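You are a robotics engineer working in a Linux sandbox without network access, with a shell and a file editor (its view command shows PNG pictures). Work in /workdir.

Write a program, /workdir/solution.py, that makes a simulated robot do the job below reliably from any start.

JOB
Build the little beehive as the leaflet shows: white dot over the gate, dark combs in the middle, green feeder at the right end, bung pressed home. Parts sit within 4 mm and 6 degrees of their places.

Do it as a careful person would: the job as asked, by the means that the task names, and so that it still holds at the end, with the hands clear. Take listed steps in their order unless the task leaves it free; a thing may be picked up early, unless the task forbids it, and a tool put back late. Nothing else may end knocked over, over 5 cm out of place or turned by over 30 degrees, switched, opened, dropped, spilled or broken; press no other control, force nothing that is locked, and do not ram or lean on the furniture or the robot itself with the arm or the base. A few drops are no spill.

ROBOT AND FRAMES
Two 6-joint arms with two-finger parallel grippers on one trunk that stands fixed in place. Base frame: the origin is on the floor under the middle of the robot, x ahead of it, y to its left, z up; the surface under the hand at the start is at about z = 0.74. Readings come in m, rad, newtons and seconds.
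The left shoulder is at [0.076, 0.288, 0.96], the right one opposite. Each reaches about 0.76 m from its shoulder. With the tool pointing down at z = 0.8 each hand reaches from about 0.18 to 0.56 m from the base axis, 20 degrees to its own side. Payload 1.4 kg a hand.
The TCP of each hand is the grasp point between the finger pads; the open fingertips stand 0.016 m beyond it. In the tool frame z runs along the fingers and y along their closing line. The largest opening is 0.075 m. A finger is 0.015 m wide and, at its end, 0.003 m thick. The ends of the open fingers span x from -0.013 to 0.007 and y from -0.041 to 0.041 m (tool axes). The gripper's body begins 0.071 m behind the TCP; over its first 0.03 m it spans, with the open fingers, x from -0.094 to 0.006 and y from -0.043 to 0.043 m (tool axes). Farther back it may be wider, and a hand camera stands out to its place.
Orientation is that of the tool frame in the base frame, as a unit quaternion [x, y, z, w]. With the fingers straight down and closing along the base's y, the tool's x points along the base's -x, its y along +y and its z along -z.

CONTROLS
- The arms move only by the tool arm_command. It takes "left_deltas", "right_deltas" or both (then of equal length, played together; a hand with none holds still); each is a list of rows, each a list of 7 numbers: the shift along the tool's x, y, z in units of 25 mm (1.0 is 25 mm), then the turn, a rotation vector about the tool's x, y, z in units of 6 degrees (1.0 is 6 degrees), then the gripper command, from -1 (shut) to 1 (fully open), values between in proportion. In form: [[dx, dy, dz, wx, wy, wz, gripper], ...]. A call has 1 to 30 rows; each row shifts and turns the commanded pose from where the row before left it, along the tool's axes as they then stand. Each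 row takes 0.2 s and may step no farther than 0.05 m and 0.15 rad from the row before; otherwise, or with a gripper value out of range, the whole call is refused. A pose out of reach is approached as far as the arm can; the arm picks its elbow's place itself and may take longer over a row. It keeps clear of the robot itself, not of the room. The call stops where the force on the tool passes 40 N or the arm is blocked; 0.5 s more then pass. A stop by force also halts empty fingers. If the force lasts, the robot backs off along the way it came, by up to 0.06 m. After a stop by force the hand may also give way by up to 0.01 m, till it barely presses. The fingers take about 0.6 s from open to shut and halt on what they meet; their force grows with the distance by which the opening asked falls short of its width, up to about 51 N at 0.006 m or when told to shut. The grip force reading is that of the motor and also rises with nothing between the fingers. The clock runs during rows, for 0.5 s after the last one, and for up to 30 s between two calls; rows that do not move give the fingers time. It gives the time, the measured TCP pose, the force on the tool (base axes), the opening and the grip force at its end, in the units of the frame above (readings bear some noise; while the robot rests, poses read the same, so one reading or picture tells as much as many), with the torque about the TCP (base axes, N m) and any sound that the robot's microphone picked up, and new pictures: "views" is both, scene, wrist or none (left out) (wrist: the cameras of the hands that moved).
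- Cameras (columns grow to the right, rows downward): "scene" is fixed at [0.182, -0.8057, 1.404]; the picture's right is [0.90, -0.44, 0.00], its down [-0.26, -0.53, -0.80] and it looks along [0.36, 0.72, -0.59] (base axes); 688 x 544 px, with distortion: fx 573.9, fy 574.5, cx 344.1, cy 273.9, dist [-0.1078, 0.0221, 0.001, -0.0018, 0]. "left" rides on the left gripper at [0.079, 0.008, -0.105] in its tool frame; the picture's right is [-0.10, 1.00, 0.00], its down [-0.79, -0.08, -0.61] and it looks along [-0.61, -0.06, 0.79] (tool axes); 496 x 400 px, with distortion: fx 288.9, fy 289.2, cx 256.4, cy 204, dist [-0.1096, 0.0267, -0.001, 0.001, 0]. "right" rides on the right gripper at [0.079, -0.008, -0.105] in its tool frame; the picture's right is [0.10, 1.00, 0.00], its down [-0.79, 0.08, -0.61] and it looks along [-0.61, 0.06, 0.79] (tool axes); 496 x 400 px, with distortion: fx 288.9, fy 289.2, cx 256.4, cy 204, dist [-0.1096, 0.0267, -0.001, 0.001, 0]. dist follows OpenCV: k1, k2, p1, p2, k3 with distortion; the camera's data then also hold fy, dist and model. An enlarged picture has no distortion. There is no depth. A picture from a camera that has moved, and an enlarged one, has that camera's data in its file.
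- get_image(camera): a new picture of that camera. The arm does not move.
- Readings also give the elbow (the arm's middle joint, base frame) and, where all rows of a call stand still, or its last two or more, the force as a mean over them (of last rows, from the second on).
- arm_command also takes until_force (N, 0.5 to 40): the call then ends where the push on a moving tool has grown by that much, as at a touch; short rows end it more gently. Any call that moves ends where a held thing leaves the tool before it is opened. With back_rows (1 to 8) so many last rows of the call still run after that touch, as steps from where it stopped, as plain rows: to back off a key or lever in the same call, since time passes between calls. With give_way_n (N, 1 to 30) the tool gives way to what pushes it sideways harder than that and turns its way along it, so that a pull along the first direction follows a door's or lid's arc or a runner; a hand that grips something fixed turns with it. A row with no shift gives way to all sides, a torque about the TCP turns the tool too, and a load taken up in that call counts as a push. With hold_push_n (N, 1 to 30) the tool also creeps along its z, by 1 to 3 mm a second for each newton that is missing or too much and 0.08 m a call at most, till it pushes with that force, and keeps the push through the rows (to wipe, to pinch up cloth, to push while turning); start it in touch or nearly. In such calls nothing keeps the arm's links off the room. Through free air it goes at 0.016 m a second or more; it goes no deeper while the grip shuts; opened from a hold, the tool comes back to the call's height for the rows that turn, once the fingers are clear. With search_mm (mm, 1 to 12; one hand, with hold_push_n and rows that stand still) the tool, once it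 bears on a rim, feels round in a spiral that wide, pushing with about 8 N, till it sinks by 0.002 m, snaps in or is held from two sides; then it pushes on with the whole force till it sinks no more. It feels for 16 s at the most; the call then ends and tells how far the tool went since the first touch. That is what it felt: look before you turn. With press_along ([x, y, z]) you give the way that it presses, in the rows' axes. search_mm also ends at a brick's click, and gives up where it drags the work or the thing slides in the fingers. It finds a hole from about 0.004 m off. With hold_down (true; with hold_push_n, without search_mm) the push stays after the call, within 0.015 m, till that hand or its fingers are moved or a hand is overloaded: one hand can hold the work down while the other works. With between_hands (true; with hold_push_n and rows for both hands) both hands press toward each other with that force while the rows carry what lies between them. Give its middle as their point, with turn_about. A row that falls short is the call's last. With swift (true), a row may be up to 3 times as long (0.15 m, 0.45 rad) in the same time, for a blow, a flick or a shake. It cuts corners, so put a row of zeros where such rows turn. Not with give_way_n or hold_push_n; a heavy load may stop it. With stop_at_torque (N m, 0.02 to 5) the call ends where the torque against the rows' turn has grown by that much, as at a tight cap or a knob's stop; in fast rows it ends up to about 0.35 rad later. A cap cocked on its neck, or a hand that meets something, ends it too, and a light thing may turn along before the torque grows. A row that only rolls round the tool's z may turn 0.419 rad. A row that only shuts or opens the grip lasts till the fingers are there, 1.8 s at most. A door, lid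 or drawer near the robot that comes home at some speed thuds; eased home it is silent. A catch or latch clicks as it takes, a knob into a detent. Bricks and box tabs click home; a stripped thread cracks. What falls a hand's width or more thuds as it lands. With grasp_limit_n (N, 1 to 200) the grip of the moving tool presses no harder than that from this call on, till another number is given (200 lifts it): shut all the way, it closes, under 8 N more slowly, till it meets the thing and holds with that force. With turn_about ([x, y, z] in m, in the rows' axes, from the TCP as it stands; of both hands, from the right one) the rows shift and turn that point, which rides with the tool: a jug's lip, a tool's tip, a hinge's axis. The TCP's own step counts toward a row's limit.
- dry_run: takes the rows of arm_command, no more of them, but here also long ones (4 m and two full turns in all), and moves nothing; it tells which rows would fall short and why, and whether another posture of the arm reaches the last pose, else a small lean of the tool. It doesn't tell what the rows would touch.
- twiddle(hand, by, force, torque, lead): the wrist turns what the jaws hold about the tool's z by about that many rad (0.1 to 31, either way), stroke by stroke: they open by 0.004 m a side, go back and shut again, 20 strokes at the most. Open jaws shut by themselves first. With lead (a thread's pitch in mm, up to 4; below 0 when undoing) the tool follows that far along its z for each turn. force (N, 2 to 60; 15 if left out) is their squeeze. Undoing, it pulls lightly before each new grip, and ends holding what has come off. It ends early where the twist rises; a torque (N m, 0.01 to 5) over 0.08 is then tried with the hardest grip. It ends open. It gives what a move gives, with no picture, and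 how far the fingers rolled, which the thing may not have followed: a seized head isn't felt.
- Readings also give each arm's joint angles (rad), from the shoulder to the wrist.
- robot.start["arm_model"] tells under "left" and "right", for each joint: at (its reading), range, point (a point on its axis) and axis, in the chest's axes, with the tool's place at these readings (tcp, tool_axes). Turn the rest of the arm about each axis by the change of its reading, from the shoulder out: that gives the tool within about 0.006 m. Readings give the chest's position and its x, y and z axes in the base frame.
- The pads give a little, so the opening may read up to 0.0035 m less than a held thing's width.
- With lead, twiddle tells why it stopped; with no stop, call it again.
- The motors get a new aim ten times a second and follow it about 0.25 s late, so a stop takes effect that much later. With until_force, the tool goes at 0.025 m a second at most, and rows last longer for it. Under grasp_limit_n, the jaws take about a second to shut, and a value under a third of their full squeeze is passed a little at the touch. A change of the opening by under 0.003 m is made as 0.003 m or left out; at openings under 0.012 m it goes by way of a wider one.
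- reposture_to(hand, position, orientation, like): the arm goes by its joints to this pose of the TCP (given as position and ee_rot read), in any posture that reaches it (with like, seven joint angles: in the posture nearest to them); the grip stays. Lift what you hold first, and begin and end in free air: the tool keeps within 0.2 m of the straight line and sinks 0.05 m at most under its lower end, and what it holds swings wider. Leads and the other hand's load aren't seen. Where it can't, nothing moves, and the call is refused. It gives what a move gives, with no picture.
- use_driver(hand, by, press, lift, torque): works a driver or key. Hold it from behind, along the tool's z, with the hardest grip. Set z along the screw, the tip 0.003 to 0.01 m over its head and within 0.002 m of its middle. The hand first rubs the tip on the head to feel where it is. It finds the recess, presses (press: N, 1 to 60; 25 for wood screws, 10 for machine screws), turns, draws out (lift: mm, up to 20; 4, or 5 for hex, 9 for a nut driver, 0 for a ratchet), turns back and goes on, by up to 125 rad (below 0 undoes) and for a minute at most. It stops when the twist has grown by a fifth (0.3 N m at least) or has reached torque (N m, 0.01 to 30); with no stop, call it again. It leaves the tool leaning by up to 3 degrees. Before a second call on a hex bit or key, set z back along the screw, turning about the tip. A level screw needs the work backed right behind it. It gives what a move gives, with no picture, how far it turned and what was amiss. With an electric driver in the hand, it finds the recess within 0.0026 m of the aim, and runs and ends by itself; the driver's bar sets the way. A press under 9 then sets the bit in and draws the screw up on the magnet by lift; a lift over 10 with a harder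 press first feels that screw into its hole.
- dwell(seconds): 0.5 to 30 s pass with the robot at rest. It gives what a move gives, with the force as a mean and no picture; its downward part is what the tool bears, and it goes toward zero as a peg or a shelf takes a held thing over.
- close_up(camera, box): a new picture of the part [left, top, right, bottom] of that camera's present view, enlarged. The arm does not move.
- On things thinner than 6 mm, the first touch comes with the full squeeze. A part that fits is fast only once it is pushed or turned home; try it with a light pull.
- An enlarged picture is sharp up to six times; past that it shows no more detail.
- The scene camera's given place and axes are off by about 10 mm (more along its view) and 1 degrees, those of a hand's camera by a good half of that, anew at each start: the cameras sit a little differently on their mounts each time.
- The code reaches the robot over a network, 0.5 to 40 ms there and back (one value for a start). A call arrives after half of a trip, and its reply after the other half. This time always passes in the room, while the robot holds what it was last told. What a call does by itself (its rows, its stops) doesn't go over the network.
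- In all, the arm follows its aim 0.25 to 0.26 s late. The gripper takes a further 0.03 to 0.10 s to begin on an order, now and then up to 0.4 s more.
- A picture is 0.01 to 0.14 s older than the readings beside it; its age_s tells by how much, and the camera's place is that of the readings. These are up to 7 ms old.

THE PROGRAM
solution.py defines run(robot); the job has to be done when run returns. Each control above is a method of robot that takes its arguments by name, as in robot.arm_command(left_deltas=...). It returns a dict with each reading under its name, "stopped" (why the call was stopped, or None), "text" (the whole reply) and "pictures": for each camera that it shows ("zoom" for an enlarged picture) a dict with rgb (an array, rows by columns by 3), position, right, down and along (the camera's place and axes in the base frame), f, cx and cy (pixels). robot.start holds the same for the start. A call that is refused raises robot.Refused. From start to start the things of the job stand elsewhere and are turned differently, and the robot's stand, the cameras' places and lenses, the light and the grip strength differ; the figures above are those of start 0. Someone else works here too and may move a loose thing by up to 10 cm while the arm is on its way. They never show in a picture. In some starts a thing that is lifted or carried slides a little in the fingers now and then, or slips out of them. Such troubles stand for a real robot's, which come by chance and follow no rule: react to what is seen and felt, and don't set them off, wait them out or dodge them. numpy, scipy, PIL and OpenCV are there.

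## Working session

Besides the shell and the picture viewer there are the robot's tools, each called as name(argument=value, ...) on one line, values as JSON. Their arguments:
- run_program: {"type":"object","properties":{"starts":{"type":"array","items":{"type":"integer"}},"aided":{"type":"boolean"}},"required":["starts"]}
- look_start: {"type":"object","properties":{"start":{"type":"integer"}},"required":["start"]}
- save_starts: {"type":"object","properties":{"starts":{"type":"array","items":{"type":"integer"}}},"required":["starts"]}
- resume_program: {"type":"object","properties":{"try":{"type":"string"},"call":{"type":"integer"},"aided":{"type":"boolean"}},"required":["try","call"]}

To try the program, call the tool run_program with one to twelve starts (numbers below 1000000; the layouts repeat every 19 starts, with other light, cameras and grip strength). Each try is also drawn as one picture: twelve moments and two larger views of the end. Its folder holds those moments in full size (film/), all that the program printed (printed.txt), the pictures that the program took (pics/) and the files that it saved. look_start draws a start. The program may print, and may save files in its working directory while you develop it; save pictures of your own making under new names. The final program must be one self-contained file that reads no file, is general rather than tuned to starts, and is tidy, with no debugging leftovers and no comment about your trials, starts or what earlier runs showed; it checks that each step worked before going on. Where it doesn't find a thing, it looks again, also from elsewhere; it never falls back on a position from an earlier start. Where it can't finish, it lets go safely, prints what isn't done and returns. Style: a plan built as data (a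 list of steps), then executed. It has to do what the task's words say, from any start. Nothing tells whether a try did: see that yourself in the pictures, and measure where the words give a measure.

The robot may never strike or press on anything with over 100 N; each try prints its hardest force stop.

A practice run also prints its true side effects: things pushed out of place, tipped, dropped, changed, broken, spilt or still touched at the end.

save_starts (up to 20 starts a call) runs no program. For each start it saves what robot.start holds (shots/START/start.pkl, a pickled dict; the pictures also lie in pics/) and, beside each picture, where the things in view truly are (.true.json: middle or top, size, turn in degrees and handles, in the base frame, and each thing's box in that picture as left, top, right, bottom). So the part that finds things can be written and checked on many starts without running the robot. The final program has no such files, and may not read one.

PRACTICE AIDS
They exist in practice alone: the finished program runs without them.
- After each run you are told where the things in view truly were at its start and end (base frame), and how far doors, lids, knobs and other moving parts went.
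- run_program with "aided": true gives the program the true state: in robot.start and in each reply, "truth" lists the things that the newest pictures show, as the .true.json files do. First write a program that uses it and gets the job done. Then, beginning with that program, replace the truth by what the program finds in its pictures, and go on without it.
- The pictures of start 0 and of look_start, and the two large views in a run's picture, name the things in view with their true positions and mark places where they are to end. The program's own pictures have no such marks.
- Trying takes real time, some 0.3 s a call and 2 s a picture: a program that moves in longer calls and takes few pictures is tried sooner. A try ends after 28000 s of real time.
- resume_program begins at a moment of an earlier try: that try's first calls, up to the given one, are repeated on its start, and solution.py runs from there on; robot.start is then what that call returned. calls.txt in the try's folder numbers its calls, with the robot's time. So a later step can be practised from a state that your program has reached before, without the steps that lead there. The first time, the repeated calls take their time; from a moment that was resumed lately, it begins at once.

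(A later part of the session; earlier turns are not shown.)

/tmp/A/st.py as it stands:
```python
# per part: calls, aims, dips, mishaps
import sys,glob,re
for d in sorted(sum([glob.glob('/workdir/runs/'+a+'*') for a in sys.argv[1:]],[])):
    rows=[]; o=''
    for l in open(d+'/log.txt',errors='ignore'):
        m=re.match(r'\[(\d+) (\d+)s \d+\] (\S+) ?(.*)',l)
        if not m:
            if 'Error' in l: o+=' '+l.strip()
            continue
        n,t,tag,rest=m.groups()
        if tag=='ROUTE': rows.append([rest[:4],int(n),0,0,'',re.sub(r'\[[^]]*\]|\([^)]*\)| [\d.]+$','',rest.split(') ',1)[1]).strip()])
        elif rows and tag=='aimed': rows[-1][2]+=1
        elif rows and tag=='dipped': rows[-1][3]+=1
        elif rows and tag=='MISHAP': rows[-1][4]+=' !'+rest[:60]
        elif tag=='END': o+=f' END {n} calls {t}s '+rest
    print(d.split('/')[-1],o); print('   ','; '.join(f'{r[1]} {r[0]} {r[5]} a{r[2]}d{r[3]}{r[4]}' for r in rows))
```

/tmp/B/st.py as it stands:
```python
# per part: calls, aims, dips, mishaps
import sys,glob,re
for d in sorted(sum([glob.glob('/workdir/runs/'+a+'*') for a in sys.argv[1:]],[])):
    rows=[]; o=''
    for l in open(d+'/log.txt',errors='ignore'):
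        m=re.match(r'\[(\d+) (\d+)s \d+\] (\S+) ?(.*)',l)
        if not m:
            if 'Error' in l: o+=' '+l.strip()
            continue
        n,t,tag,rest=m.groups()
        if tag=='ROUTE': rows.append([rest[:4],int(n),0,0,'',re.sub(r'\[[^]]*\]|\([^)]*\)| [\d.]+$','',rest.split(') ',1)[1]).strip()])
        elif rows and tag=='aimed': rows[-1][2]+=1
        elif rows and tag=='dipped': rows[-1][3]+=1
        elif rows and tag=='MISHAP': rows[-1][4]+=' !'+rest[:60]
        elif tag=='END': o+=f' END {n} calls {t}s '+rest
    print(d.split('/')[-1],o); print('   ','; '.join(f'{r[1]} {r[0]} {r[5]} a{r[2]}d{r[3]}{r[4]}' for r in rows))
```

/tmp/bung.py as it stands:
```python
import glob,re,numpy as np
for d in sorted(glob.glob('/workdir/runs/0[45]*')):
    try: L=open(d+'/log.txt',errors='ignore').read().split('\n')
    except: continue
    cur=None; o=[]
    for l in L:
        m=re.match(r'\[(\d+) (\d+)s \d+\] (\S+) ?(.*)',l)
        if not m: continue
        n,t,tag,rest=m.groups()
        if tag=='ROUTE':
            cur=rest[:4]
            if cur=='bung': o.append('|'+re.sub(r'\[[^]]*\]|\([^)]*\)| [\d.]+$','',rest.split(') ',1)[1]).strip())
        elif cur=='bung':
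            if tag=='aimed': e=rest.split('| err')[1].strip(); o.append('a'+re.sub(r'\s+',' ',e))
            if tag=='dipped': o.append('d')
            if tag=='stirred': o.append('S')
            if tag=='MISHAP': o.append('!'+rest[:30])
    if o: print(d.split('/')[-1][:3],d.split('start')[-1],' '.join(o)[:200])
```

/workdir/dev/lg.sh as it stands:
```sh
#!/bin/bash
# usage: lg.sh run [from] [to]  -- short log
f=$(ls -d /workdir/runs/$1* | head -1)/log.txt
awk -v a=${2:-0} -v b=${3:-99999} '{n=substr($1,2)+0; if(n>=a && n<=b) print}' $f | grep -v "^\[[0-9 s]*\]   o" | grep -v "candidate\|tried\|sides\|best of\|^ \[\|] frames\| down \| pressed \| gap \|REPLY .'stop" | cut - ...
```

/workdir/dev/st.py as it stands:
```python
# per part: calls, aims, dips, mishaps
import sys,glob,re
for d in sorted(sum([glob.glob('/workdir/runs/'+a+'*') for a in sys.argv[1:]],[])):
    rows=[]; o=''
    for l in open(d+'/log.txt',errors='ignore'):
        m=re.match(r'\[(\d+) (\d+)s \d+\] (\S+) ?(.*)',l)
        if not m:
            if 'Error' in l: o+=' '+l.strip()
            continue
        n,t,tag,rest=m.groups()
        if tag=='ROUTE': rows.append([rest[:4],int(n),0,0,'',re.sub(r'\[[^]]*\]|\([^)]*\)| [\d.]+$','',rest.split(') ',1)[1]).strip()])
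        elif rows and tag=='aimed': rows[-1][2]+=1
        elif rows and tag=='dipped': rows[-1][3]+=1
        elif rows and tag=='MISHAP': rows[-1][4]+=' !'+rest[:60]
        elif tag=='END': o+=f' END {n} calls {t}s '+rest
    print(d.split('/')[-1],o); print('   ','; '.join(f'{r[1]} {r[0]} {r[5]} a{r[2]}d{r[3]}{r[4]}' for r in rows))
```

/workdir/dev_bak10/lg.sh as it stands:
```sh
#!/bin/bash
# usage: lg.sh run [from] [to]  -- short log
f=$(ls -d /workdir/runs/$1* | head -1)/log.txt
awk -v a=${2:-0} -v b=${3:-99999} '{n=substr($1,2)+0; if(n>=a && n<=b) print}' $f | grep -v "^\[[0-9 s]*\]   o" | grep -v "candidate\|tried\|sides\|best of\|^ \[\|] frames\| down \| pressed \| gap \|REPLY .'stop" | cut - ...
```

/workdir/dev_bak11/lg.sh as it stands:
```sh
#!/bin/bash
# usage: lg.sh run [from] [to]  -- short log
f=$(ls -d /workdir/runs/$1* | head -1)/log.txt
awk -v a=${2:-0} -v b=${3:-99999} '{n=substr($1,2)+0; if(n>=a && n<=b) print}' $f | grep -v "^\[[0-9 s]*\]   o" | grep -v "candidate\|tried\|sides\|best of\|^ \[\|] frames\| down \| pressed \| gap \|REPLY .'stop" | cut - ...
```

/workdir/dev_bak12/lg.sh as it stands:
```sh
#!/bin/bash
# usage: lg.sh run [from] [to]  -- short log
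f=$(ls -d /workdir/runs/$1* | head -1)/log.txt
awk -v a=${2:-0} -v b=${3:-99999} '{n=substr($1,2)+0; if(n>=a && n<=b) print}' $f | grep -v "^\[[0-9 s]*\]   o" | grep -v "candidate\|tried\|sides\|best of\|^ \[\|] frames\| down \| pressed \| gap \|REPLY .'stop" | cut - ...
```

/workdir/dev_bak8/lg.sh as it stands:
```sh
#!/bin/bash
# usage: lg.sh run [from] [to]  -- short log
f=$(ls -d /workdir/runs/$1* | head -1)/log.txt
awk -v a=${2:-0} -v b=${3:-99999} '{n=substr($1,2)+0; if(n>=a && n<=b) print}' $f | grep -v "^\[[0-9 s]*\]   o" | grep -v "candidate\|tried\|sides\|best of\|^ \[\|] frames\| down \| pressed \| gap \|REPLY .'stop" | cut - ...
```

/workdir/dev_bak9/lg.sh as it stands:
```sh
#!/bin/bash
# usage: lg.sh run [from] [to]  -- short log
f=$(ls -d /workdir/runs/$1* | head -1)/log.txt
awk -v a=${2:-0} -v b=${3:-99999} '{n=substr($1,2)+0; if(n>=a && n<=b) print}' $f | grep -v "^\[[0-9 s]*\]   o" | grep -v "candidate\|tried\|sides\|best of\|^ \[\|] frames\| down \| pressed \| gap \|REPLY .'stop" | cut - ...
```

run_program(starts=[5030,5031,5032,5033,5034,5035,5036,5037,5038,5039,5040,5041], aided=true)

```text
start 5030: the program ran to its end; ended at 873 s after 442 calls; force stops 0; side effects: none; picture: runs/057_start5030/film.png
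truly, at the start (base frame, m): hive floor middle [0.547, 0.054, 0.758], turned -86.0 degrees; entrance gate middle [0.374, 0.077, 0.765], turned -97.0 degrees; hive box middle [0.611, 0.351, 0.795], turned -92.0 degrees; foundation frame middle [0.371, -0.185, 0.797], turned -86.0 degrees; foundation frame middle [0.379, -0.308, 0.797], turned -86.0 degrees; comb frame middle [0.374, -0.226, 0.797], turned -86.0 degrees; comb frame middle [0.385, -0.39, 0.797], turned -86.0 degrees; foundation frame middle [0.382, -0.349, 0.797], turned -86.0 degrees; frame feeder middle [0.376, -0.267, 0.797], turned -86.0 degrees; crown board middle [0.41, 0.417, 0.752], turned 81.0 degrees; hive roof middle [0.57, -0.274, 0.785], turned -89.0 degrees; cork bung middle [0.299, 0.032, 0.755], turned -84.0 degrees; gate block middle [0.374, 0.077, 0.748], turned -97.0 degrees; frame rack middle [0.378, -0.287, 0.789], turned -86.0 degrees
truly, at the end (base frame, m): hive floor middle [0.51, 0.03, 0.758], turned -91.0 degrees; entrance gate middle [0.442, 0.031, 0.778], turned -91.0 degrees; hive box middle [0.527, 0.03, 0.813], turned -91.0 degrees; crown board middle [0.527, 0.031, 0.88], turned 89.0 degrees; hive roof middle [0.527, 0.03, 0.901], turned 90.0 degrees; cork bung middle [0.527, 0.031, 0.893], turned 24.0 degrees; gate block middle [0.373, 0.077, 0.748], turned -97.0 degrees
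The beehive is built.

start 5031: the program ran to its end; ended at 1510 s after 569 calls; force stops 0; side effects: none; picture: runs/057_start5031/film.png
truly, at the start (base frame, m): hive floor middle [0.601, 0.065, 0.758], turned 167.0 degrees; entrance gate middle [0.364, 0.097, 0.765], turned -73.0 degrees; hive box middle [0.658, 0.345, 0.795], turned -84.0 degrees; foundation frame middle [0.475, -0.2, 0.797], turned -95.0 degrees; foundation frame middle [0.464, -0.323, 0.797], turned -95.0 degrees; comb frame middle [0.471, -0.241, 0.797], turned -95.0 degrees; comb frame middle [0.456, -0.404, 0.797], turned -95.0 degrees; foundation frame middle [0.46, -0.363, 0.797], turned -95.0 degrees; frame feeder middle [0.467, -0.282, 0.797], turned -95.0 degrees; crown board middle [0.466, 0.406, 0.752], turned -89.0 degrees; hive roof middle [0.665, -0.24, 0.785], turned -86.0 degrees; cork bung middle [0.465, -0.111, 0.755], turned -37.0 degrees; gate block middle [0.364, 0.097, 0.748], turned -73.0 degrees; frame rack middle [0.466, -0.302, 0.789], turned -95.0 degrees
truly, at the end (base frame, m): hive floor middle [0.512, 0.054, 0.758], turned -91.0 degrees; entrance gate middle [0.444, 0.056, 0.778], turned -91.0 degrees; hive box middle [0.528, 0.055, 0.813], turned -91.0 degrees; comb frame middle [0.527, 0.038, 0.817], turned -91.0 degrees; crown board middle [0.529, 0.054, 0.88], turned -92.0 degrees; hive roof middle [0.665, -0.24, 0.785], turned -86.0 degrees; cork bung middle [0.465, -0.111, 0.755], turned -37.0 degrees; frame rack middle [0.468, -0.303, 0.789], turned -95.0 degrees; gate block middle [0.363, 0.097, 0.748], turned -73.0 degrees
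Not done: bung, roof

start 5032: the program ran to its end; ended at 1326 s after 642 calls; force stops 0; side effects: none; picture: runs/057_start5032/film.png
truly, at the start (base frame, m): hive floor middle [0.697, 0.105, 0.758], turned -96.0 degrees; entrance gate middle [0.533, 0.147, 0.765], turned -95.0 degrees; hive box middle [0.723, 0.486, 0.795], turned 74.0 degrees; foundation frame middle [0.534, -0.143, 0.797], turned -98.0 degrees; foundation frame middle [0.517, -0.265, 0.797], turned -98.0 degrees; comb frame middle [0.528, -0.184, 0.797], turned -98.0 degrees; comb frame middle [0.506, -0.346, 0.797], turned -98.0 degrees; foundation frame middle [0.512, -0.306, 0.797], turned -98.0 degrees; frame feeder middle [0.523, -0.225, 0.797], turned -98.0 degrees; crown board middle [0.512, 0.395, 0.752], turned -91.0 degrees; hive roof middle [0.749, -0.342, 0.785], turned -84.0 degrees; cork bung middle [0.5, 0.026, 0.755], turned 134.0 degrees; gate block middle [0.533, 0.147, 0.748], turned -95.0 degrees; frame rack middle [0.52, -0.245, 0.789], turned -98.0 degrees
truly, at the end (base frame, m): hive floor middle [0.649, 0.03, 0.758], turned -114.0 degrees; entrance gate middle [0.587, 0.057, 0.778], turned 65.0 degrees; hive box middle [0.664, 0.023, 0.813], turned -114.0 degrees; crown board middle [0.663, 0.023, 0.88], turned -113.0 degrees; hive roof middle [0.663, 0.023, 0.901], turned 66.0 degrees; cork bung middle [0.663, 0.023, 0.893], turned 96.0 degrees; gate block middle [0.533, 0.147, 0.748], turned -95.0 degrees; frame rack middle [0.521, -0.245, 0.789], turned -97.0 degrees
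The beehive is built.

start 5033: the program ran to its end; ended at 1037 s after 515 calls; force stops 0; side effects: none; picture: runs/057_start5033/film.png
truly, at the start (base frame, m): hive floor middle [0.674, 0.001, 0.758], turned 85.0 degrees; entrance gate middle [0.486, 0.107, 0.765], turned -54.0 degrees; hive box middle [0.708, 0.371, 0.795], turned 11.0 degrees; foundation frame middle [0.463, -0.211, 0.797], turned -87.0 degrees; foundation frame middle [0.469, -0.334, 0.797], turned -87.0 degrees; comb frame middle [0.465, -0.252, 0.797], turned -87.0 degrees; comb frame middle [0.473, -0.416, 0.797], turned -87.0 degrees; foundation frame middle [0.471, -0.375, 0.797], turned -87.0 degrees; frame feeder middle [0.467, -0.293, 0.797], turned -87.0 degrees; crown board middle [0.463, 0.312, 0.752], turned -91.0 degrees; hive roof middle [0.701, -0.337, 0.785], turned -100.0 degrees; cork bung middle [0.432, 0.002, 0.755], turned -114.0 degrees; gate block middle [0.486, 0.107, 0.748], turned -54.0 degrees; frame rack middle [0.468, -0.313, 0.789], turned -87.0 degrees
truly, at the end (base frame, m): hive floor middle [0.615, -0.026, 0.758], turned -42.0 degrees; entrance gate middle [0.571, -0.076, 0.778], turned -42.0 degrees; hive box middle [0.627, -0.014, 0.813], turned -42.0 degrees; hive roof middle [0.629, -0.013, 0.901], turned 138.0 degrees; frame rack middle [0.461, -0.317, 0.789], turned -85.0 degrees; gate block middle [0.486, 0.107, 0.748], turned -54.0 degrees
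The beehive is built.

start 5034: the program ran to its end; ended at 906 s after 462 calls; force stops 0; side effects: none; picture: runs/057_start5034/film.png
truly, at the start (base frame, m): hive floor middle [0.647, -0.008, 0.758], turned 167.0 degrees; entrance gate middle [0.433, -0.014, 0.765], turned -98.0 degrees; hive box middle [0.755, 0.322, 0.795], turned -175.0 degrees; foundation frame middle [0.446, -0.207, 0.797], turned -90.0 degrees; foundation frame middle [0.447, -0.33, 0.797], turned -90.0 degrees; comb frame middle [0.446, -0.248, 0.797], turned -90.0 degrees; comb frame middle [0.447, -0.412, 0.797], turned -90.0 degrees; foundation frame middle [0.447, -0.371, 0.797], turned -90.0 degrees; frame feeder middle [0.446, -0.289, 0.797], turned -90.0 degrees; crown board middle [0.504, 0.35, 0.752], turned -83.0 degrees; hive roof middle [0.643, -0.39, 0.785], turned -85.0 degrees; cork bung middle [0.42, -0.117, 0.755], turned 88.0 degrees; gate block middle [0.433, -0.014, 0.748], turned -98.0 degrees; frame rack middle [0.447, -0.31, 0.789], turned -90.0 degrees
truly, at the end (base frame, m): hive floor middle [0.625, -0.039, 0.758], turned 150.0 degrees; entrance gate middle [0.658, 0.019, 0.778], turned -30.0 degrees; hive box middle [0.617, -0.054, 0.813], turned 151.0 degrees; crown board middle [0.617, -0.055, 0.88], turned -30.0 degrees; hive roof middle [0.618, -0.055, 0.901], turned -30.0 degrees; cork bung middle [0.617, -0.055, 0.893], turned 89.0 degrees; frame rack middle [0.45, -0.311, 0.789], turned -89.0 degrees
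The beehive is built.

start 5035: the program ran to its end; ended at 961 s after 487 calls; force stops 0; side effects: none; picture: runs/057_start5035/film.png
truly, at the start (base frame, m): hive floor middle [0.608, 0.014, 0.758], turned -86.0 degrees; entrance gate middle [0.429, 0.048, 0.765], turned -120.0 degrees; hive box middle [0.709, 0.323, 0.795], turned -7.0 degrees; foundation frame middle [0.411, -0.193, 0.797], turned -92.0 degrees; foundation frame middle [0.407, -0.316, 0.797], turned -92.0 degrees; comb frame middle [0.409, -0.234, 0.797], turned -92.0 degrees; comb frame middle [0.404, -0.398, 0.797], turned -92.0 degrees; foundation frame middle [0.405, -0.357, 0.797], turned -92.0 degrees; frame feeder middle [0.408, -0.275, 0.797], turned -92.0 degrees; crown board middle [0.431, 0.3, 0.752], turned -94.0 degrees; hive roof middle [0.608, -0.347, 0.785], turned -82.0 degrees; cork bung middle [0.41, -0.062, 0.755], turned -102.0 degrees; gate block middle [0.429, 0.048, 0.748], turned -120.0 degrees; frame rack middle [0.407, -0.295, 0.789], turned -92.0 degrees
truly, at the end (base frame, m): hive floor middle [0.593, 0.029, 0.758], turned -72.0 degrees; entrance gate middle [0.528, 0.008, 0.778], turned -72.0 degrees; hive box middle [0.609, 0.033, 0.813], turned -72.0 degrees; hive roof middle [0.609, 0.033, 0.901], turned 107.0 degrees; frame rack middle [0.412, -0.296, 0.789], turned -91.0 degrees; gate block middle [0.428, 0.05, 0.748], turned -121.0 degrees
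The beehive is built.

start 5036: the program ran to its end; ended at 1046 s after 494 calls; force stops 0; side effects: none; picture: runs/057_start5036/film.png
truly, at the start (base frame, m): hive floor middle [0.567, -0.016, 0.758], turned 9.0 degrees; entrance gate middle [0.359, 0.118, 0.765], turned -87.0 degrees; hive box middle [0.586, 0.338, 0.795], turned 88.0 degrees; foundation frame middle [0.362, -0.202, 0.797], turned -88.0 degrees; foundation frame middle [0.366, -0.325, 0.797], turned -88.0 degrees; comb frame middle [0.363, -0.243, 0.797], turned -88.0 degrees; comb frame middle [0.369, -0.407, 0.797], turned -88.0 degrees; foundation frame middle [0.368, -0.366, 0.797], turned -88.0 degrees; frame feeder middle [0.365, -0.284, 0.797], turned -88.0 degrees; crown board middle [0.396, 0.323, 0.752], turned -88.0 degrees; hive roof middle [0.582, -0.344, 0.785], turned -79.0 degrees; cork bung middle [0.353, -0.035, 0.755], turned 42.0 degrees; frame rack middle [0.365, -0.305, 0.789], turned -88.0 degrees; gate block middle [0.359, 0.118, 0.748], turned -87.0 degrees
truly, at the end (base frame, m): hive floor middle [0.523, -0.049, 0.758], turned -21.0 degrees; entrance gate middle [0.499, -0.112, 0.778], turned 159.0 degrees; hive box middle [0.53, -0.032, 0.813], turned -21.0 degrees; crown board middle [0.53, -0.032, 0.88], turned 159.0 degrees; hive roof middle [0.531, -0.032, 0.901], turned -22.0 degrees; cork bung middle [0.53, -0.032, 0.893], turned 26.0 degrees; frame rack middle [0.369, -0.305, 0.789], turned -88.0 degrees
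The beehive is built.

start 5037: the program ran to its end; ended at 1077 s after 521 calls; force stops 0; side effects: none; picture: runs/057_start5037/film.png
truly, at the start (base frame, m): hive floor middle [0.616, 0.058, 0.758], turned -80.0 degrees; entrance gate middle [0.412, 0.152, 0.765], turned -94.0 degrees; hive box middle [0.712, 0.446, 0.795], turned -137.0 degrees; foundation frame middle [0.404, -0.167, 0.797], turned -91.0 degrees; foundation frame middle [0.402, -0.29, 0.797], turned -91.0 degrees; comb frame middle [0.404, -0.208, 0.797], turned -91.0 degrees; comb frame middle [0.401, -0.372, 0.797], turned -91.0 degrees; foundation frame middle [0.402, -0.331, 0.797], turned -91.0 degrees; frame feeder middle [0.403, -0.249, 0.797], turned -91.0 degrees; crown board middle [0.47, 0.355, 0.752], turned -98.0 degrees; hive roof middle [0.619, -0.283, 0.785], turned -94.0 degrees; cork bung middle [0.368, -0.006, 0.755], turned -134.0 degrees; gate block middle [0.412, 0.152, 0.748], turned -94.0 degrees; frame rack middle [0.403, -0.27, 0.789], turned -91.0 degrees
truly, at the end (base frame, m): hive floor middle [0.528, 0.016, 0.758], turned -97.0 degrees; entrance gate middle [0.461, 0.023, 0.778], turned -97.0 degrees; hive box middle [0.544, 0.013, 0.813], turned -97.0 degrees; crown board middle [0.543, 0.012, 0.88], turned -97.0 degrees; hive roof middle [0.545, 0.014, 0.901], turned -96.0 degrees; cork bung middle [0.543, 0.012, 0.893], turned -40.0 degrees; gate block middle [0.412, 0.152, 0.748], turned -95.0 degrees
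Not done: box

start 5038: the program ran to its end; ended at 1015 s after 520 calls; force stops 0; side effects: none; picture: runs/057_start5038/film.png
truly, at the start (base frame, m): hive floor middle [0.652, 0.007, 0.758], turned -95.0 degrees; entrance gate middle [0.479, 0.104, 0.765], turned -86.0 degrees; hive box middle [0.699, 0.39, 0.795], turned 89.0 degrees; foundation frame middle [0.451, -0.131, 0.797], turned -90.0 degrees; foundation frame middle [0.45, -0.254, 0.797], turned -90.0 degrees; comb frame middle [0.45, -0.172, 0.797], turned -90.0 degrees; comb frame middle [0.449, -0.336, 0.797], turned -90.0 degrees; foundation frame middle [0.449, -0.295, 0.797], turned -90.0 degrees; frame feeder middle [0.45, -0.213, 0.797], turned -90.0 degrees; crown board middle [0.504, 0.386, 0.752], turned -103.0 degrees; hive roof middle [0.819, -0.305, 0.785], turned -2.0 degrees; cork bung middle [0.402, -0.002, 0.755], turned -117.0 degrees; gate block middle [0.479, 0.104, 0.748], turned -86.0 degrees; frame rack middle [0.45, -0.233, 0.789], turned -90.0 degrees
truly, at the end (base frame, m): hive floor middle [0.633, -0.011, 0.758], turned 128.0 degrees; hive box middle [0.62, -0.022, 0.813], turned 129.0 degrees; hive roof middle [0.62, -0.021, 0.901], turned 129.0 degrees; frame rack middle [0.452, -0.234, 0.789], turned -90.0 degrees; gate block middle [0.479, 0.104, 0.748], turned -86.0 degrees
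The beehive is built.

start 5039: the program ran to its end; ended at 971 s after 508 calls; force stops 0; side effects: none; picture: runs/057_start5039/film.png
truly, at the start (base frame, m): hive floor middle [0.67, 0.003, 0.758], turned 98.0 degrees; entrance gate middle [0.472, 0.191, 0.765], turned -118.0 degrees; hive box middle [0.7, 0.332, 0.795], turned 70.0 degrees; foundation frame middle [0.462, -0.134, 0.797], turned -93.0 degrees; foundation frame middle [0.455, -0.257, 0.797], turned -93.0 degrees; comb frame middle [0.46, -0.175, 0.797], turned -93.0 degrees; comb frame middle [0.451, -0.339, 0.797], turned -93.0 degrees; foundation frame middle [0.453, -0.298, 0.797], turned -93.0 degrees; frame feeder middle [0.458, -0.216, 0.797], turned -93.0 degrees; crown board middle [0.471, 0.385, 0.752], turned -80.0 degrees; hive roof middle [0.702, -0.339, 0.785], turned 90.0 degrees; cork bung middle [0.437, -0.005, 0.755], turned 174.0 degrees; gate block middle [0.472, 0.191, 0.748], turned -118.0 degrees; frame rack middle [0.457, -0.236, 0.789], turned -93.0 degrees
truly, at the end (base frame, m): hive floor middle [0.594, 0.028, 0.758], turned 121.0 degrees; hive box middle [0.579, 0.019, 0.813], turned 121.0 degrees; hive roof middle [0.581, 0.02, 0.901], turned -60.0 degrees; gate block middle [0.47, 0.192, 0.748], turned -118.0 degrees; frame rack middle [0.458, -0.236, 0.789], turned -93.0 degrees
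The beehive is built.

start 5040: the program ran to its end; ended at 1043 s after 482 calls; force stops 0; side effects: none; picture: runs/057_start5040/film.png
truly, at the start (base frame, m): hive floor middle [0.615, 0.051, 0.758], turned -88.0 degrees; entrance gate middle [0.426, 0.059, 0.765], turned -83.0 degrees; hive box middle [0.61, 0.371, 0.795], turned -83.0 degrees; foundation frame middle [0.422, -0.15, 0.797], turned -96.0 degrees; foundation frame middle [0.409, -0.272, 0.797], turned -96.0 degrees; comb frame middle [0.418, -0.191, 0.797], turned -96.0 degrees; comb frame middle [0.4, -0.354, 0.797], turned -96.0 degrees; foundation frame middle [0.405, -0.313, 0.797], turned -96.0 degrees; frame feeder middle [0.413, -0.232, 0.797], turned -96.0 degrees; crown board middle [0.415, 0.339, 0.752], turned -94.0 degrees; hive roof middle [0.657, -0.375, 0.785], turned 124.0 degrees; cork bung middle [0.431, -0.026, 0.755], turned -151.0 degrees; gate block middle [0.426, 0.059, 0.748], turned -83.0 degrees; frame rack middle [0.411, -0.252, 0.789], turned -96.0 degrees
truly, at the end (base frame, m): hive floor middle [0.581, 0.032, 0.758], turned -75.0 degrees; entrance gate middle [0.515, 0.015, 0.778], turned -75.0 degrees; hive box middle [0.597, 0.037, 0.813], turned -75.0 degrees; hive roof middle [0.597, 0.036, 0.901], turned -76.0 degrees; frame rack middle [0.415, -0.253, 0.789], turned -96.0 degrees
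The beehive is built.

start 5041: the program ran to its end; ended at 1094 s after 518 calls; force stops 0; side effects: none; picture: runs/057_start5041/film.png
truly, at the start (base frame, m): hive floor middle [0.616, 0.04, 0.758], turned -83.0 degrees; entrance gate middle [0.446, 0.116, 0.765], turned -87.0 degrees; hive box middle [0.707, 0.456, 0.795], turned 13.0 degrees; foundation frame middle [0.403, -0.16, 0.797], turned -90.0 degrees; foundation frame middle [0.403, -0.283, 0.797], turned -90.0 degrees; comb frame middle [0.403, -0.201, 0.797], turned -90.0 degrees; comb frame middle [0.403, -0.365, 0.797], turned -90.0 degrees; foundation frame middle [0.403, -0.324, 0.797], turned -90.0 degrees; frame feeder middle [0.403, -0.242, 0.797], turned -90.0 degrees; crown board middle [0.462, 0.406, 0.752], turned -82.0 degrees; hive roof middle [0.6, -0.27, 0.785], turned -79.0 degrees; cork bung middle [0.42, -0.024, 0.755], turned -63.0 degrees; frame rack middle [0.403, -0.262, 0.789], turned -90.0 degrees; gate block middle [0.446, 0.116, 0.748], turned -87.0 degrees
truly, at the end (base frame, m): hive floor middle [0.609, 0.015, 0.758], turned -76.0 degrees; entrance gate middle [0.544, -0.001, 0.778], turned -76.0 degrees; hive box middle [0.626, 0.02, 0.813], turned -76.0 degrees; hive roof middle [0.629, 0.02, 0.901], turned 104.0 degrees; frame rack middle [0.394, -0.26, 0.789], turned -88.0 degrees
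The beehive is built.
```

```bash
cd /workdir/dev; cp cand3.py ../solution.py; python3 st.py 057_start5031 057_start5037 | cut -c1-1500; python3 /tmp/bung.py | tail -12; ./lg.sh 057_start5031 440 600 | cut -c1-130 | head -50
```

```text
057_start5031  END 569 calls 1502s ['bung', 'roof']
    30 floo l25s> a0d0 !something has been moved; 42 floo l25s> a0d0 !something has been moved; 51 floo l35s> a0d0; 72 gate l12> a1d2; 99 box  l45> a1d1; 128 comb r54> a0d0 !stopped in row 5 (right hand): the held thing left the tool;; 158 comb r54> a2d3; 192 comb r45> a2d2; 227 foun r62> a2d2; 262 foun r62> a2d2; 295 foun r45> a2d3; 328 feed r35> a2d2; 360 crow l25> a2d1; 404 bung NONE a0d0 !the bung is out of reach; 418 bung NONE a0d0 !the bung is out of reach; 433 bung NONE a0d0 !the bung is out of reach; 448 bung NONE a0d0 !the bung is out of reach; 463 bung NONE a0d0 !the bung is out of reach; 478 bung NONE a0d0 !the bung is out of reach; 493 bung NONE a0d0 !the bung is out of reach; 508 bung NONE a0d0 !the bung is out of reach; 523 bung NONE a0d0 !the bung is out of reach; 538 bung NONE a0d0 !the bung is out of reach; 553 bung NONE a0d0 !the bung is out of reach; 568 bung NONE a0d0 !the bung is out of reach
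057_start5037  END 521 calls 1077s ['box']
    31 floo l25s> a0d0; 54 gate l12> a1d2; 83 box  l54> a1d1; 112 comb r54> a0d0 !stopped in row 5 (right hand): the held thing left the tool;; 141 comb r54> a2d4; 176 comb r45> a2d2; 211 foun r62> a3d3; 259 foun r62> a3d4; 298 foun r45> a2d2; 329 feed r35> a2d4; 367 crow l35> a1d1; 412 crow l35> a1d1; 437 bung l35> a1d1; 476 roof r54~-28> a3d2
057 5030 |l35> a[-0.7 0.4 0. ] t1 d
057 5031 |NONE !the bung is out of reach |NONE !the bung is out of reach |NONE !the bung is out of reach |NONE !the bung is out of reach |NONE !the bung is out of reach |NONE !the bung is out of reach |NONE !t
057 5032 |l62> a[-0.7 -0.5 -0. ] t1 d d !stopped in row 15 (left hand):
057 5033 |r54> a[-0. 0.3 -0.5] t0 d
057 5034 |r45> !something has been moved |r54> a[-1.9 1.2 -0.2] t1 d
057 5035 |l54> a[-0.5 -0.4 0.2] t1 d
057 5036 |l45> a[-0.4 1.6 -0.1] t2 d
057 5037 |l35> a[ 1. 0.6 -0.2] t1 d
057 5038 |l54> a[-0.1 -0.4 0.5] t1 d d
057 5039 |l45> a[ 0.9 0.6 -0.1] t1 d
057 5040 |l54> a[ 0. -0.4 0.2] t0 d
057 5041 |l54> a[-0.1 0.5 0.2] t1 d
[448 1048s 1524] ROUTE bung (464,-114,739,12) NONE 0.5
[448 1048s 1524] MISHAP the bung is out of reach
[463 1105s 1582] ROUTE bung (464,-114,739,12) NONE 0.5
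[463 1105s 1582] MISHAP the bung is out of reach
[478 1162s 1634] ROUTE bung (464,-114,739,12) NONE 0.5
[478 1162s 1634] MISHAP the bung is out of reach
[493 1219s 1678] ROUTE bung (464,-114,739,12) NONE 0.5
[493 1219s 1678] MISHAP the bung is out of reach
[508 1275s 1718] ROUTE bung (464,-114,739,13) NONE 0.5
[508 1275s 1718] MISHAP the bung is out of reach
[523 1331s 1757] ROUTE bung (464,-114,739,13) NONE 0.5
[523 1331s 1757] MISHAP the bung is out of reach
[538 1388s 1795] ROUTE bung (464,-114,739,13) NONE 0.5
[538 1388s 1795] MISHAP the bung is out of reach
[553 1444s 1833] ROUTE bung (464,-114,739,13) NONE 0.5
[553 1444s 1833] MISHAP the bung is out of reach
[568 1502s 1872] ROUTE bung (464,-114,739,14) NONE 0.5
[568 1502s 1872] MISHAP the bung is out of reach
[569 1502s 1875] END ['bung', 'roof']
[569 1502s 1875] robot calls took 1327
```

```bash
cd /workdir/dev; ./lg.sh 057_start5031 28 100 | cut -c1-260 | head -30; grep -a "site" ../runs/057_start5031/log.txt | cut -c1-400; sed -n 136,420p s6_plan.py
```

```text
[30 88s 186] FOUND  box 3,-0[16] roo 3,-0 rac 3,-0 com 3,-0 fou 3,-0 fou 3,-0 fee 3,-0 com 2,-0 fou 3,-0 flo 3,0[29] cro 2,0 gat 2,-0 gat 1,-0 bun 3,5
[30 88s 299] site [536.8  38.1] 158.52478033016186 [ 1.7  0.3  3.9  1.1  0.9  1.9  1.3  0.7  0.5  0.5  0.5 14.7]
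[30 88s 299] ROUTE floor (602,62,740,167) l25s[ 34 -68]>(537,38,740,159) 0.3
[36 143s 337] stray floor
[37 143s 341] MISHAP something has been moved
[42 157s 425] site [536.8  36.5] 159.57401455478825 [ 1.7  0.3  3.9  1.1  0.9  1.9  1.3  0.7  0.5  0.5  0.5 14.9]
[42 157s 425] ROUTE floor (601,62,740,167) l25s[ 34 -68]>(537,37,740,160) 0.3
[45 200s 460] stray floor
[46 200s 463] MISHAP something has been moved
[51 215s 522] site [511.9  49.7] -90.39054310051011 [ 2.7  0.1  3.9  1.3  1.1  3.1  1.9  0.9  0.6  0.5  0.9 13. ]
[51 215s 522] ROUTE floor (601,62,740,167) l35s[125 -15]>(512,50,740,-90) 1.5
[57 262s 553] at grasp [ 0.7 -0.6  0.1 -0.1 -0.2 -0. ]
[71 283s 583] site [513.8  52.3] -91.42306817099949 [ 1.1  0.1  3.9  1.4  1.1  3.5  2.   0.9  0.7  0.5  0.8 13. ]
[72 283s 587] ROUTE gate (365,98,746,107) l12[0 0]>(446,54,758,89) 0.1
[78 300s 598] at grasp [ 0.7  0.7 -1.6  0.1  0.   0.1]
[89 313s 620] aimed [0.7] [-1.4 -2.1  7.1 -0.   0.2  0. ] | err [-0.3 -0.9 -0.8] t0
[90 315s 621] dipped [ 0.6  0.8 -2.8  1.  -0.5  0. ] | err [-0.2 -0.4 -1.7] t1
[91 317s 623] dipped [  1.4   0.8 -14.8   1.4  -0.8  -0.1] | err [-0.8 -1.2 -1.7] t1
[98 325s 632] left [ 0.2  0.2 -0.3  0.2  0.3  0.1] | err [ 0.  -1.  -0.7] t0
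[99 325s 633] ROUTE box (662,345,740,-84) l45[-111    0]>(531,52,758,-91) 3.9
[30 88s 299] site [536.8  38.1] 158.52478033016186 [ 1.7  0.3  3.9  1.1  0.9  1.9  1.3  0.7  0.5  0.5  0.5 14.7]
[42 157s 425] site [536.8  36.5] 159.57401455478825 [ 1.7  0.3  3.9  1.1  0.9  1.9  1.3  0.7  0.5  0.5  0.5 14.9]
[51 215s 522] site [511.9  49.7] -90.39054310051011 [ 2.7  0.1  3.9  1.3  1.1  3.1  1.9  0.9  0.6  0.5  0.9 13. ]
[71 283s 583] site [513.8  52.3] -91.42306817099949 [ 1.1  0.1  3.9  1.4  1.1  3.5  2.   0.9  0.7  0.5  0.8 13. ]

class Part(Body):
    def __init__(self, name, kind, T):
        super().__init__(name, kind.shape, T)
        self.kind, self.snapped, self.pushes, self.haunts = kind, False, 0, []
        self.troubled, self.fallen = False, False  # whether handling it went wrong; whether it lies where it slipped to
        self.alarms = 0  # how often it seemed to have been moved
        self.sureness = 0.0 if name in ("floor", "box", "frame") else np.inf  # of its way round, or a frame's sort
        self.votes = np.zeros(3)


# ---------------------------------------------------------------- planning

HANDS = tuple(SIDE)
REGRASP, HANDOVER = 9.0, 6.0
SKIMP = 0.015  # by how much less than usual a part may be lifted at the end of an arm's reach


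def spacing(T, shape, bodies):
    """The least gap, seen from above, between a shape's outline at poses (..., 4, 4) and the bodies' outlines."""
    mine = carried(T, shape.corners)[..., :2]
    least = np.full(T.shape[:-2], 1.0)
    for body in bodies:
        theirs = apply(body.T, body.shape.corners)[:, :2]
        axes = np.concatenate([np.broadcast_to(body.T[:2, :3], T[..., :2, :3].shape), T[..., :2, :3]], -1)
        axes = axes / np.maximum(np.linalg.norm(axes, axis=-2, keepdims=True), 0.3)
        a, b = mine @ axes, theirs @ axes
        apart = np.maximum(a.min(-2) - b.max(-2), b.min(-2) - a.max(-2))
        least = np.minimum(least, np.where(np.linalg.norm(axes, axis=-2) > 0.9, apart, -1).max(-1))
    return least


def level_poses(x, y, z, yaw):
    x, y, z, yaw = np.broadcast_arrays(x, y, z, yaw)
    T = np.tile(np.eye(4), x.shape + (1, 1))
    T[..., 0, 0], T[..., 0, 1], T[..., 1, 0], T[..., 1, 1] = np.cos(yaw), -np.sin(yaw), np.sin(yaw), np.cos(yaw)
    T[..., :3, 3] = np.stack([x, y, z], -1)
    return T


class Planner:
    """Chooses grasps, resting places on the way and the hive's site, from what the arms can reach."""

    def __init__(self, arms, room, parts):
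        self.arms, self.room, self.parts, self.rng = arms, room, parts, np.random.default_rng(0)
        self.table, self.shunned, self.least_toil = None, {}, -np.inf
        self.daring = False  # whether to make do with the last of the arms' reach, and with less room

    def map_table(self, seen):
        """Notes the area that the things stand on and, from the points seen of it, where the table begins."""
        used = np.vstack([apply(part.T, part.shape.corners)[:, :2] for part in self.parts])
        self.table = ConvexHull(used).equations
        near = min(np.percentile(seen[:, 0], 0.1), used[:, 0].min()) - 0.015
        self.room[0].local = pose((max(near - self.room[0].shape.lo[0], 0.0), 0, 0))

    def others(self, part):
        """The parts that stay behind when this one is taken."""
        return [other for other in self.parts if part not in other.line() and not isinstance(other.line()[-1], Arm)]

    def on_table(self, T, shape):
        """Whether the shape keeps to the area that the things stood on at first, which is surely table."""
        P = carried(T, shape.corners)[..., :2]
        return (P @ self.table[:, :2].T + self.table[:, 2]).max((-1, -2)) < 0.02

    def holding(self, kind, stations, bodies, rise, itself=(), spheres=None, spare=0.07):
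        """The cost [station, hand, grasp] of holding a part at each station, and of lifting it straight up.

        It rises steeply where a joint has less than `spare` (rad) left.
        """
        T = (stations[:, None] if stations.ndim == 3 else stations) @ kind.G
        cost = np.empty((len(T), 2, len(kind.G)))
        above, barely = (raised(T, np.where(kind.slide, 0.03, max(height, 0.04))) for height in (rise, rise - SKIMP))
        for h, arm in enumerate(self.arms.values()):
            margin, least = arm.joints_for(T)[1], -0.01 if self.daring else 0.02
            ok = margin > least
            margin[ok] = np.minimum(margin[ok], arm.joints_for(above[ok])[1] + 0.02)
            strain = 3 * np.maximum(1 - margin / 0.3, 0) ** 2 + 200 * np.maximum(spare - margin, 0)
            cost[:, h] = np.where(margin > least, strain, np.inf)
            short = ok & (margin <= least)
            cost[:, h][short] = np.where(arm.joints_for(barely[short])[1] > least - 0.02, 6 + 200 * spare, np.inf)
        s, g = np.nonzero(np.isfinite(cost).any(1))
        P = carried(T[s, g], kind.spheres[g] if spheres is None else spheres)
        d = np.minimum(distances(P, bodies), distances(P + 0.035 * UP, bodies))
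        d = np.minimum(d, distances(P, itself) + np.where(FINGERS, -0.002, 0.005))
        cost[s, :, g] += crowding(((d - RADII) * COUNTS).min(1) / (1 + kind.weight / 5) + 0.003 * self.daring)[:, None]
        return cost + kind.cost / 2

    def stuck(self, part, stations):
        """The cost [station, 1, grasp] of sliding: infinite where something stands in the straight way."""
        start, others, t = part.T, self.others(part), np.linspace(0.15, 0.85, 6)[:, None]
        turn = wrap(np.arctan2(stations[:, 1, 0], stations[:, 0, 0]) - yaw_of(start))
        p = start[:3, 3] + t[..., None] * (stations[:, :3, 3] - start[:3, 3])
        way = level_poses(p[..., 0], p[..., 1], TABLE_Z, yaw_of(start) + t * turn)
        free = (spacing(way, part.shape, others) > min(0.004, spacing(start, part.shape, others))).all(0) & (start[2, 2] > 0.998)
        return np.where(part.kind.slide & ~free[:, None, None], np.inf, 0)

    def picking(self, part, starts):
        """The cost [hand, grasp] of taking a part, and the turn by which the closing fingers are to set it straight."""
        kind, others = part.kind, self.others(part)
        riders = [other for other in self.parts if other.parent is part]
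        cost = self.holding(kind, starts, others + riders + self.room, kind.rise).min(0)
        faces = carried(part.T @ kind.G, kind.opening[:, None, None] * [(0, -0.5, 0), (0, 0.5, 0)])
        cost, skew = cost + np.where(distances(faces, riders).min(1) < 0.005, np.inf, 0), np.zeros(cost.shape)
        for angle in np.radians([s * a for a in kind.skews for s in (-1, 1)]):
            S = kind.skewed(angle)
            turned = starts[:, None] @ S @ np.linalg.inv(kind.G)
            wide = self.holding(kind, turned, others + self.room, kind.rise, [part], hand_spheres(OPEN)[0])
            room = spacing(turned, kind.shape, others)[:, None]
            wide = (wide + np.where(room > -0.012, 450 * np.maximum(0.012 - room, 0), np.inf)).min(0) + 2.5 + 10 * angle ** 2
            wide += 800 * angle ** 2 * np.maximum(0.01 + S[:, 0, 3] * np.sign(S[:, 0, 2]), 0)  # a finger far from the end rides up
            cost, skew = np.minimum(cost, wide), np.where(wide < cost, angle, skew)
        return cost + self.shunned.get(part, 0.0), skew

    def shun(self, part, hand, g):
        """Makes a grasp that failed, and those much like it, less attractive."""
        alike, part.troubled = np.exp(-part.kind.unlike(part.kind.G[g])), True
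        self.shunned[part] = self.shunned.get(part, 0.0) + 2.5 * np.outer(np.array(HANDS) == hand, alike)

    def table_stations(self, part, count):
        """Free places on the table near a part, upright."""
        n = 6000
        x, y = (part.T[:2, 3] + self.rng.normal(size=(n, 2)) * self.rng.uniform(0.02, 0.16, (n, 1))).T
        T = level_poses(x, y, TABLE_Z, self.rng.uniform(0, 2 * math.pi, n))
        return T[self.on_table(T, part.shape) & (spacing(T, part.shape, self.others(part)) > 0.02)][:count]

    def air_stations(self, part):
        """Places between the two arms where a part may change hands."""
        T = level_poses(*np.meshgrid((0.35, 0.4, 0.45), (-0.06, 0, 0.06), (0.87, 0.92, 0.96), np.radians(range(0, 360, 20))))
        T = T.reshape(-1, 4, 4)
        return T[distances(carried(T, part.kind.skin), self.others(part) + self.room).min(1) > 0.04]

    def ways(self, part, starts, far):
        """All ways of coming to hold a part: rounds of (cost [hand, grasp], the moves that lead to each)."""
        kind, others = part.kind, self.others(part)
        if isinstance(part.parent, Arm):
            cost = np.full((2, len(kind.G)), np.inf)
            cost[HANDS.index(part.parent.side), kind.nearest(inv(part.local))] = 0.0
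            rounds = [(cost, lambda h, g: [])]
        else:
            cost, skew = self.picking(part, starts)
            rounds = [(cost, lambda h, g: [("take", HANDS[h], g, skew[h, g])])]
        if not far:
            return rounds
        table = self.table_stations(part, 260)
        at_table = self.holding(kind, table, others + self.room, kind.rise)
        moved = 8 * np.linalg.norm(table[:, :2, 3] - part.T[:2, 3], axis=1)

        def regrasp(cost, moves, extra):
            down = (cost + at_table + extra).reshape(len(table), -1)
            up = (down.min(1) + moved + REGRASP)[:, None, None] + at_table

            def trace(h, g):
                s = up[:, h, g].argmin()
                return moves(*np.unravel_index(down[s].argmin(), cost.shape)) + [("put", table[s]), ("take", HANDS[h], g, 0)]
            return up.min(0), trace

        def handover(cost, moves):
            taking = at_air + self.shunned.get(part, 0.0) + HANDOVER
            across = (cost + at_air)[:, ::-1, :, None] + kind.clash + taking[:, :, None, :]

            def trace(h, g):
                s, first = np.unravel_index(across[:, h, :, g].argmin(), across[:, h, :, g].shape)
                return moves(1 - h, first) + [("pass", air[s], HANDS[h], g)]
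            return across.min((0, 2)), trace

        if len(table):
            rounds.append(regrasp(*rounds[0], self.stuck(part, table)))
            rounds.append(regrasp(*rounds[1], 0.0))
        if kind.clash is not None:
            air = self.air_stations(part)
            at_air = self.holding(kind, air, others + self.room, 0.0) + np.where(kind.slide, np.inf, 0)
            rounds += [handover(*each) for each in rounds] if len(air) else []
        return rounds

    def route(self, part, goal, afresh=False):
        """The cheapest list of moves that brings a part to its goal, or None; `afresh` asks for another grasp."""
        kind, others, goals, moves = part.kind, self.others(part), part.kind.copies(goal), None
        for far, self.daring in ((False, False), (True, False), (True, True)):
            placing = self.holding(kind, goals, others + self.room, kind.rise, spheres=hand_spheres(kind.width.max())[0])
            placing += np.where(kind.slide & (goal[2, 3] > TABLE_Z + 0.005), np.inf, 0)
            placing += self.stuck(part, goals)
            rounds = self.ways(part, part.T[None], far)
            total = np.array([cost + placing for cost, _ in rounds])
            total[0] += 30 * afresh
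            if total.min() < (np.inf if far else REGRASP):
                k, s, h, g = np.unravel_index(total.argmin(), total.shape)
                self.last = total.min()  #dev
                moves = rounds[k][1](h, g) + [("put", goals[s])]
                break
        self.daring = False
        return moves

    def site(self, jobs, leeway):
        """Where to build: the pose of the floor from which all (part, place on the floor) are easiest to do.

        The floor may stay where it is if that costs no more than `leeway` over the site that was chosen before.
        """
        floor = jobs[0][0]
        ways = [[cost for cost, _ in self.ways(part, part.kind.copies(part.T), not part.kind.round)] for part, _ in jobs]
        if self.toil(floor.T[None], jobs, ways, True, 0.08) < self.least_toil + leeway:
            return floor.T

        def free(spots, most):
            heaps = [level_poses(*some.T[:2], TABLE_Z, some[:, 2]) for some in np.array_split(spots, len(spots) // 20000 + 1)]
            heaps = [T[self.on_table(T, floor.shape)] for T in heaps]
            return np.concatenate([T[spacing(T, floor.shape, self.others(floor)) > 0.008] for T in heaps])[:most]

        def best(sites, count, hindered=True):
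            toil = [self.toil(sites[k:k + 200], jobs, ways, hindered) for k in range(0, len(sites), 200)]
            return sites[np.argsort(np.concatenate(toil))[:count]]

        spots = self.rng.uniform((0.42, -0.15, -math.pi), (0.76, 0.3, math.pi), (300000, 3))
        sites = free(spots[np.argsort(spots[:, 0] + self.rng.exponential(0.15, len(spots)))], 2500)
        sites = best(best(np.concatenate([floor.T[None], sites]), 80, False), 5)
        for _ in range(3):
            spots = np.array([(*site[:2, 3], yaw_of(site)) for site in sites] * 100)
            sites = best(np.concatenate([sites, free(spots + self.rng.normal(size=spots.shape) * (0.008, 0.008, 0.07), 40)]), 5)
        self.least_toil = self.toil(sites[:1], jobs, ways, True)[0]
        return sites[0]

    def toil(self, sites, jobs, ways, hindered, spare=0.12):
        """The cost of building at each site; `hindered` counts in how the hive there hinders taking the parts."""
        floor = jobs[0][0]
        built, waiting = [], self.others(floor)
        total = 3 * np.maximum(1 - spacing(sites, floor.shape, waiting) / 0.03, 0) ** 2
        for (part, place), (direct, *roundabout) in zip(jobs, ways):
            kind, waiting = part.kind, [other for other in waiting if other is not part]
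            roundabout = np.minimum(np.min(roundabout + [direct + 30], 0), 60.0)
            if hindered and part is not floor:
                P = carried(np.linalg.inv(sites)[:, None] @ part.T @ kind.G, kind.spheres)
                free, direct = direct.min(), direct + crowding(((distances(P, built) - RADII) * COUNTS).min(-1))[:, None]
                roundabout = roundabout + np.minimum(direct.min((1, 2), keepdims=True), 99) - min(free, 99)
            inside = crowding((distances(carried(place @ kind.G, kind.spheres), built) - RADII)[:, ~FINGERS].min(1))
            placing = self.holding(kind, sites @ place, waiting + self.room, kind.rise, spare=spare) + inside
            placing += self.stuck(part, sites) if part is floor else np.where(kind.slide, np.inf, 0)
            stays = (sites == part.T).all((1, 2))
            total += np.where(stays, 0.0, np.minimum((np.minimum(direct, roundabout) + placing).min((1, 2)), 200))
            built.append(Body("", part.shape, place))
            self.detail = (self.detail if len(built) > 1 else []) + [total.copy()]  #dev
        self.best, self.detail = total.min(), np.diff(np.array(self.detail)[:, total.argmin()], prepend=0)  #dev
        return total

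    def figure(self, arm, q):
        """Centres and radii of spheres that cover an arm at joint readings (..., 6)."""
        centres, radii = hand_spheres(arm.gap if arm.held else max(arm.gap, arm.opening))
        elbow, wrist = np.moveaxis(arm.joints_at(q)[..., 1:3, :], -2, 0)
        forearm = np.stack([elbow + t * (wrist - elbow) for t in (0, 0.25, 0.5, 0.75, 1)], -2)
        return np.concatenate([carried(arm.pose_at(q), centres), forearm], -2), np.r_[radii, np.full(5, 0.055)]

    @staticmethod
    def headroom(arm, T, height):
        """How far a hand is to rise straight up from a pose: that high, or as little less as its reach asks."""
        heights = np.linspace(height, height - SKIMP - 0.005, 9)
        margin = arm.joints_for(np.array([raised(T, each) for each in heights]))[1]
        return heights[np.minimum(margin, 0).argmax()]

    def clearance(self, arm):
        """How far a hand, with what it holds, is from the things on the table."""
        P, radii = self.figure(arm, arm.q)
        if arm.held:
            P, radii = np.r_[P, apply(arm.held.T, arm.held.kind.skin)], np.r_[radii, np.zeros(len(arm.held.kind.skin))]
        return (distances(P, self.others(arm.held) + self.room[:1]) - radii).min()

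    def refuge(self, arm):
        """The nearest place on the table where the hand can put down what it holds, or else the one it came from."""
        part = arm.held
        table = self.table_stations(part, 260)
        cost = self.holding(part.kind, table, self.others(part) + self.room, 0.0)
        cost = cost[:, HANDS.index(arm.side), part.kind.nearest(inv(part.local))]
        if not np.isfinite(cost).any():
            for parent, T in part.haunts[::-1]:
                if parent is None and arm.joints_for(T @ inv(part.local))[1] > -0.02:
                    return T
            raise Mishap(f"no room for the {part.name}")
        return table[(cost + 8 * np.linalg.norm(table[:, :2, 3] - part.T[:2, 3], axis=1)).argmin()]

    def landing(self, part):
        """Where a part would first touch something if it were lowered straight down."""
        drops = np.arange(0, 0.4, 0.003)
        clear = distances(apply(part.T, part.kind.skin) - drops[:, None, None] * UP, self.others(part) + self.room)
        return raised(part.T, -drops[(clear.min(1) < 0).argmax()])

    def parking(self, arm, eye, watched):
        """Joint readings at which an arm is out of the way, and hides few of these points from the scene camera."""
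        side = SIDE[arm.side]
```

```bash
cd /workdir/dev; grep -a "flo" ../runs/057_start5037/log.txt | awk -F'[][ ]' '$2>83' | cut -c1-170 | tail -25; ./lg.sh 057_start5032 530 580 | grep -a -A8 "ROUTE bung" | cut -c1-170;  ./lg.sh 057_start5032 1 999 | grep -a -B3 -A4 "MISHAP stop" | cut -c1-170; ./lg.sh 057_start5041 470 999 | cut -c1-150 | tail -9
```

```text
[128 319s 584]   o54 flo:0.6/23/0.4 
[175 434s 707]   o71  floo[ 2.  -3.7 -0.  -0.   0.  -0.3] 
[492 1013s 1497]   o204 roo:1.0/248/0.9 flo:0.3/37/0.4 BAD floor
[496 1028s 1527]   o208 box:0.4/56/0.4 roo:0.8/185/0.6 flo:0.3/84/0.3 cro:0.2/77/0.1 righ[-3.   0.  -1.3  0.2 -0.4 -0.5] BAD floor crown board
[501 1038s 1546]   o214 roo:0.8/196/0.6 flo:0.4/75/0.4 
[505 1042s 1556]   o216 roo:0.9/203/0.9 flo:0.4/80/0.4 
[511 1050s 1572]   o218 roo:0.9/204/0.9 flo:0.4/79/0.4 
[517 1058s 1587]   o220 flo:0.4/81/0.4 righ[2.1 1.6 0.4 0.2 0.5 0.3] roof[-2.   0.1  0.  -0.   0.1 -0.3] 
[518 1058s 1589]   o222 flo:0.5/47/0.4 
[555 1115s 1616] over 0.30965501697899556 [-0.3  0.4 -7.9  0.5  0.1 -0.4]
[556 1116s 1619] touch [-2.   1.4 -1.6  0.6  0.2 -0.4] | err [-0.6  0.7  0.2] t0
[557 1120s 1625] REPLY {'heard': 'snap'}
[557 1120s 1625] MISHAP stopped in row 15 (left hand): the arm was blocked (hand on something outside); the commanded pose is now the measured one
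[560 1124s 1631] ROUTE roof (749,-344,739,96) r70[39  0]~50>(664,22,856,-114) 17.6
[574 1166s 1663] at grasp [ 1.  -0.4 -0.2 -0.3 -0.8 -0.3]
[575 1168s 1664] MISHAP stopped in row 3 (right hand): the held thing left the tool; the commanded pose is now the measured one
[579 1174s 1670] stray roof
[597 1234s 1715] ROUTE roof (782,-357,740,147) r70[39  0]>(664,22,856,-114) 7.7
[606 1256s 1730] at grasp [-0.6 -1.2 -0.5 -0.1  0.3  0.2]
[623 1291s 1768] aimed [0.6] [-0.5  0.2  5.3  0.5  0.3  0.1] | err [-0.9 -0.5 -1.8] t1
[483 1024s 1643] aimed [0.9] [ 1.4  1.4  7.1  0.2  0.2 -0.1] | err [ 0.3  0.3 -2. ] t0
[484 1026s 1647] dipped [ -0.4  -0.7 -14.1  -1.7   1.   -0. ] | err [-0.6  0.5 -3.2] t2
[487 1029s 1653] aimed [1.] [ 1.2  1.2  6.2 -0.2  0.8 -0.5] | err [ 0.8  0.  -1.3] t1
[497 1044s 1675] aimed [1.1] [ 0.4  1.4  9.4  0.1  0.8 -0. ] | err [ 0.1 -0.1 -2. ] t1
[498 1046s 1677] dipped [ 1.3  1.6 -0.8 -0.3  1.  -0.1] | err [ 0.5 -1.6 -3.3] t1
[503 1051s 1685] left [-0.1  2.2  0.1  0.2 -0.2  0.2] | err [-0.8 -0.3 -0.3] t0
[516 1093s 1725] stray rack
[518 1093s 1729] END []
[518 1093s 1729] robot calls took 1281
```

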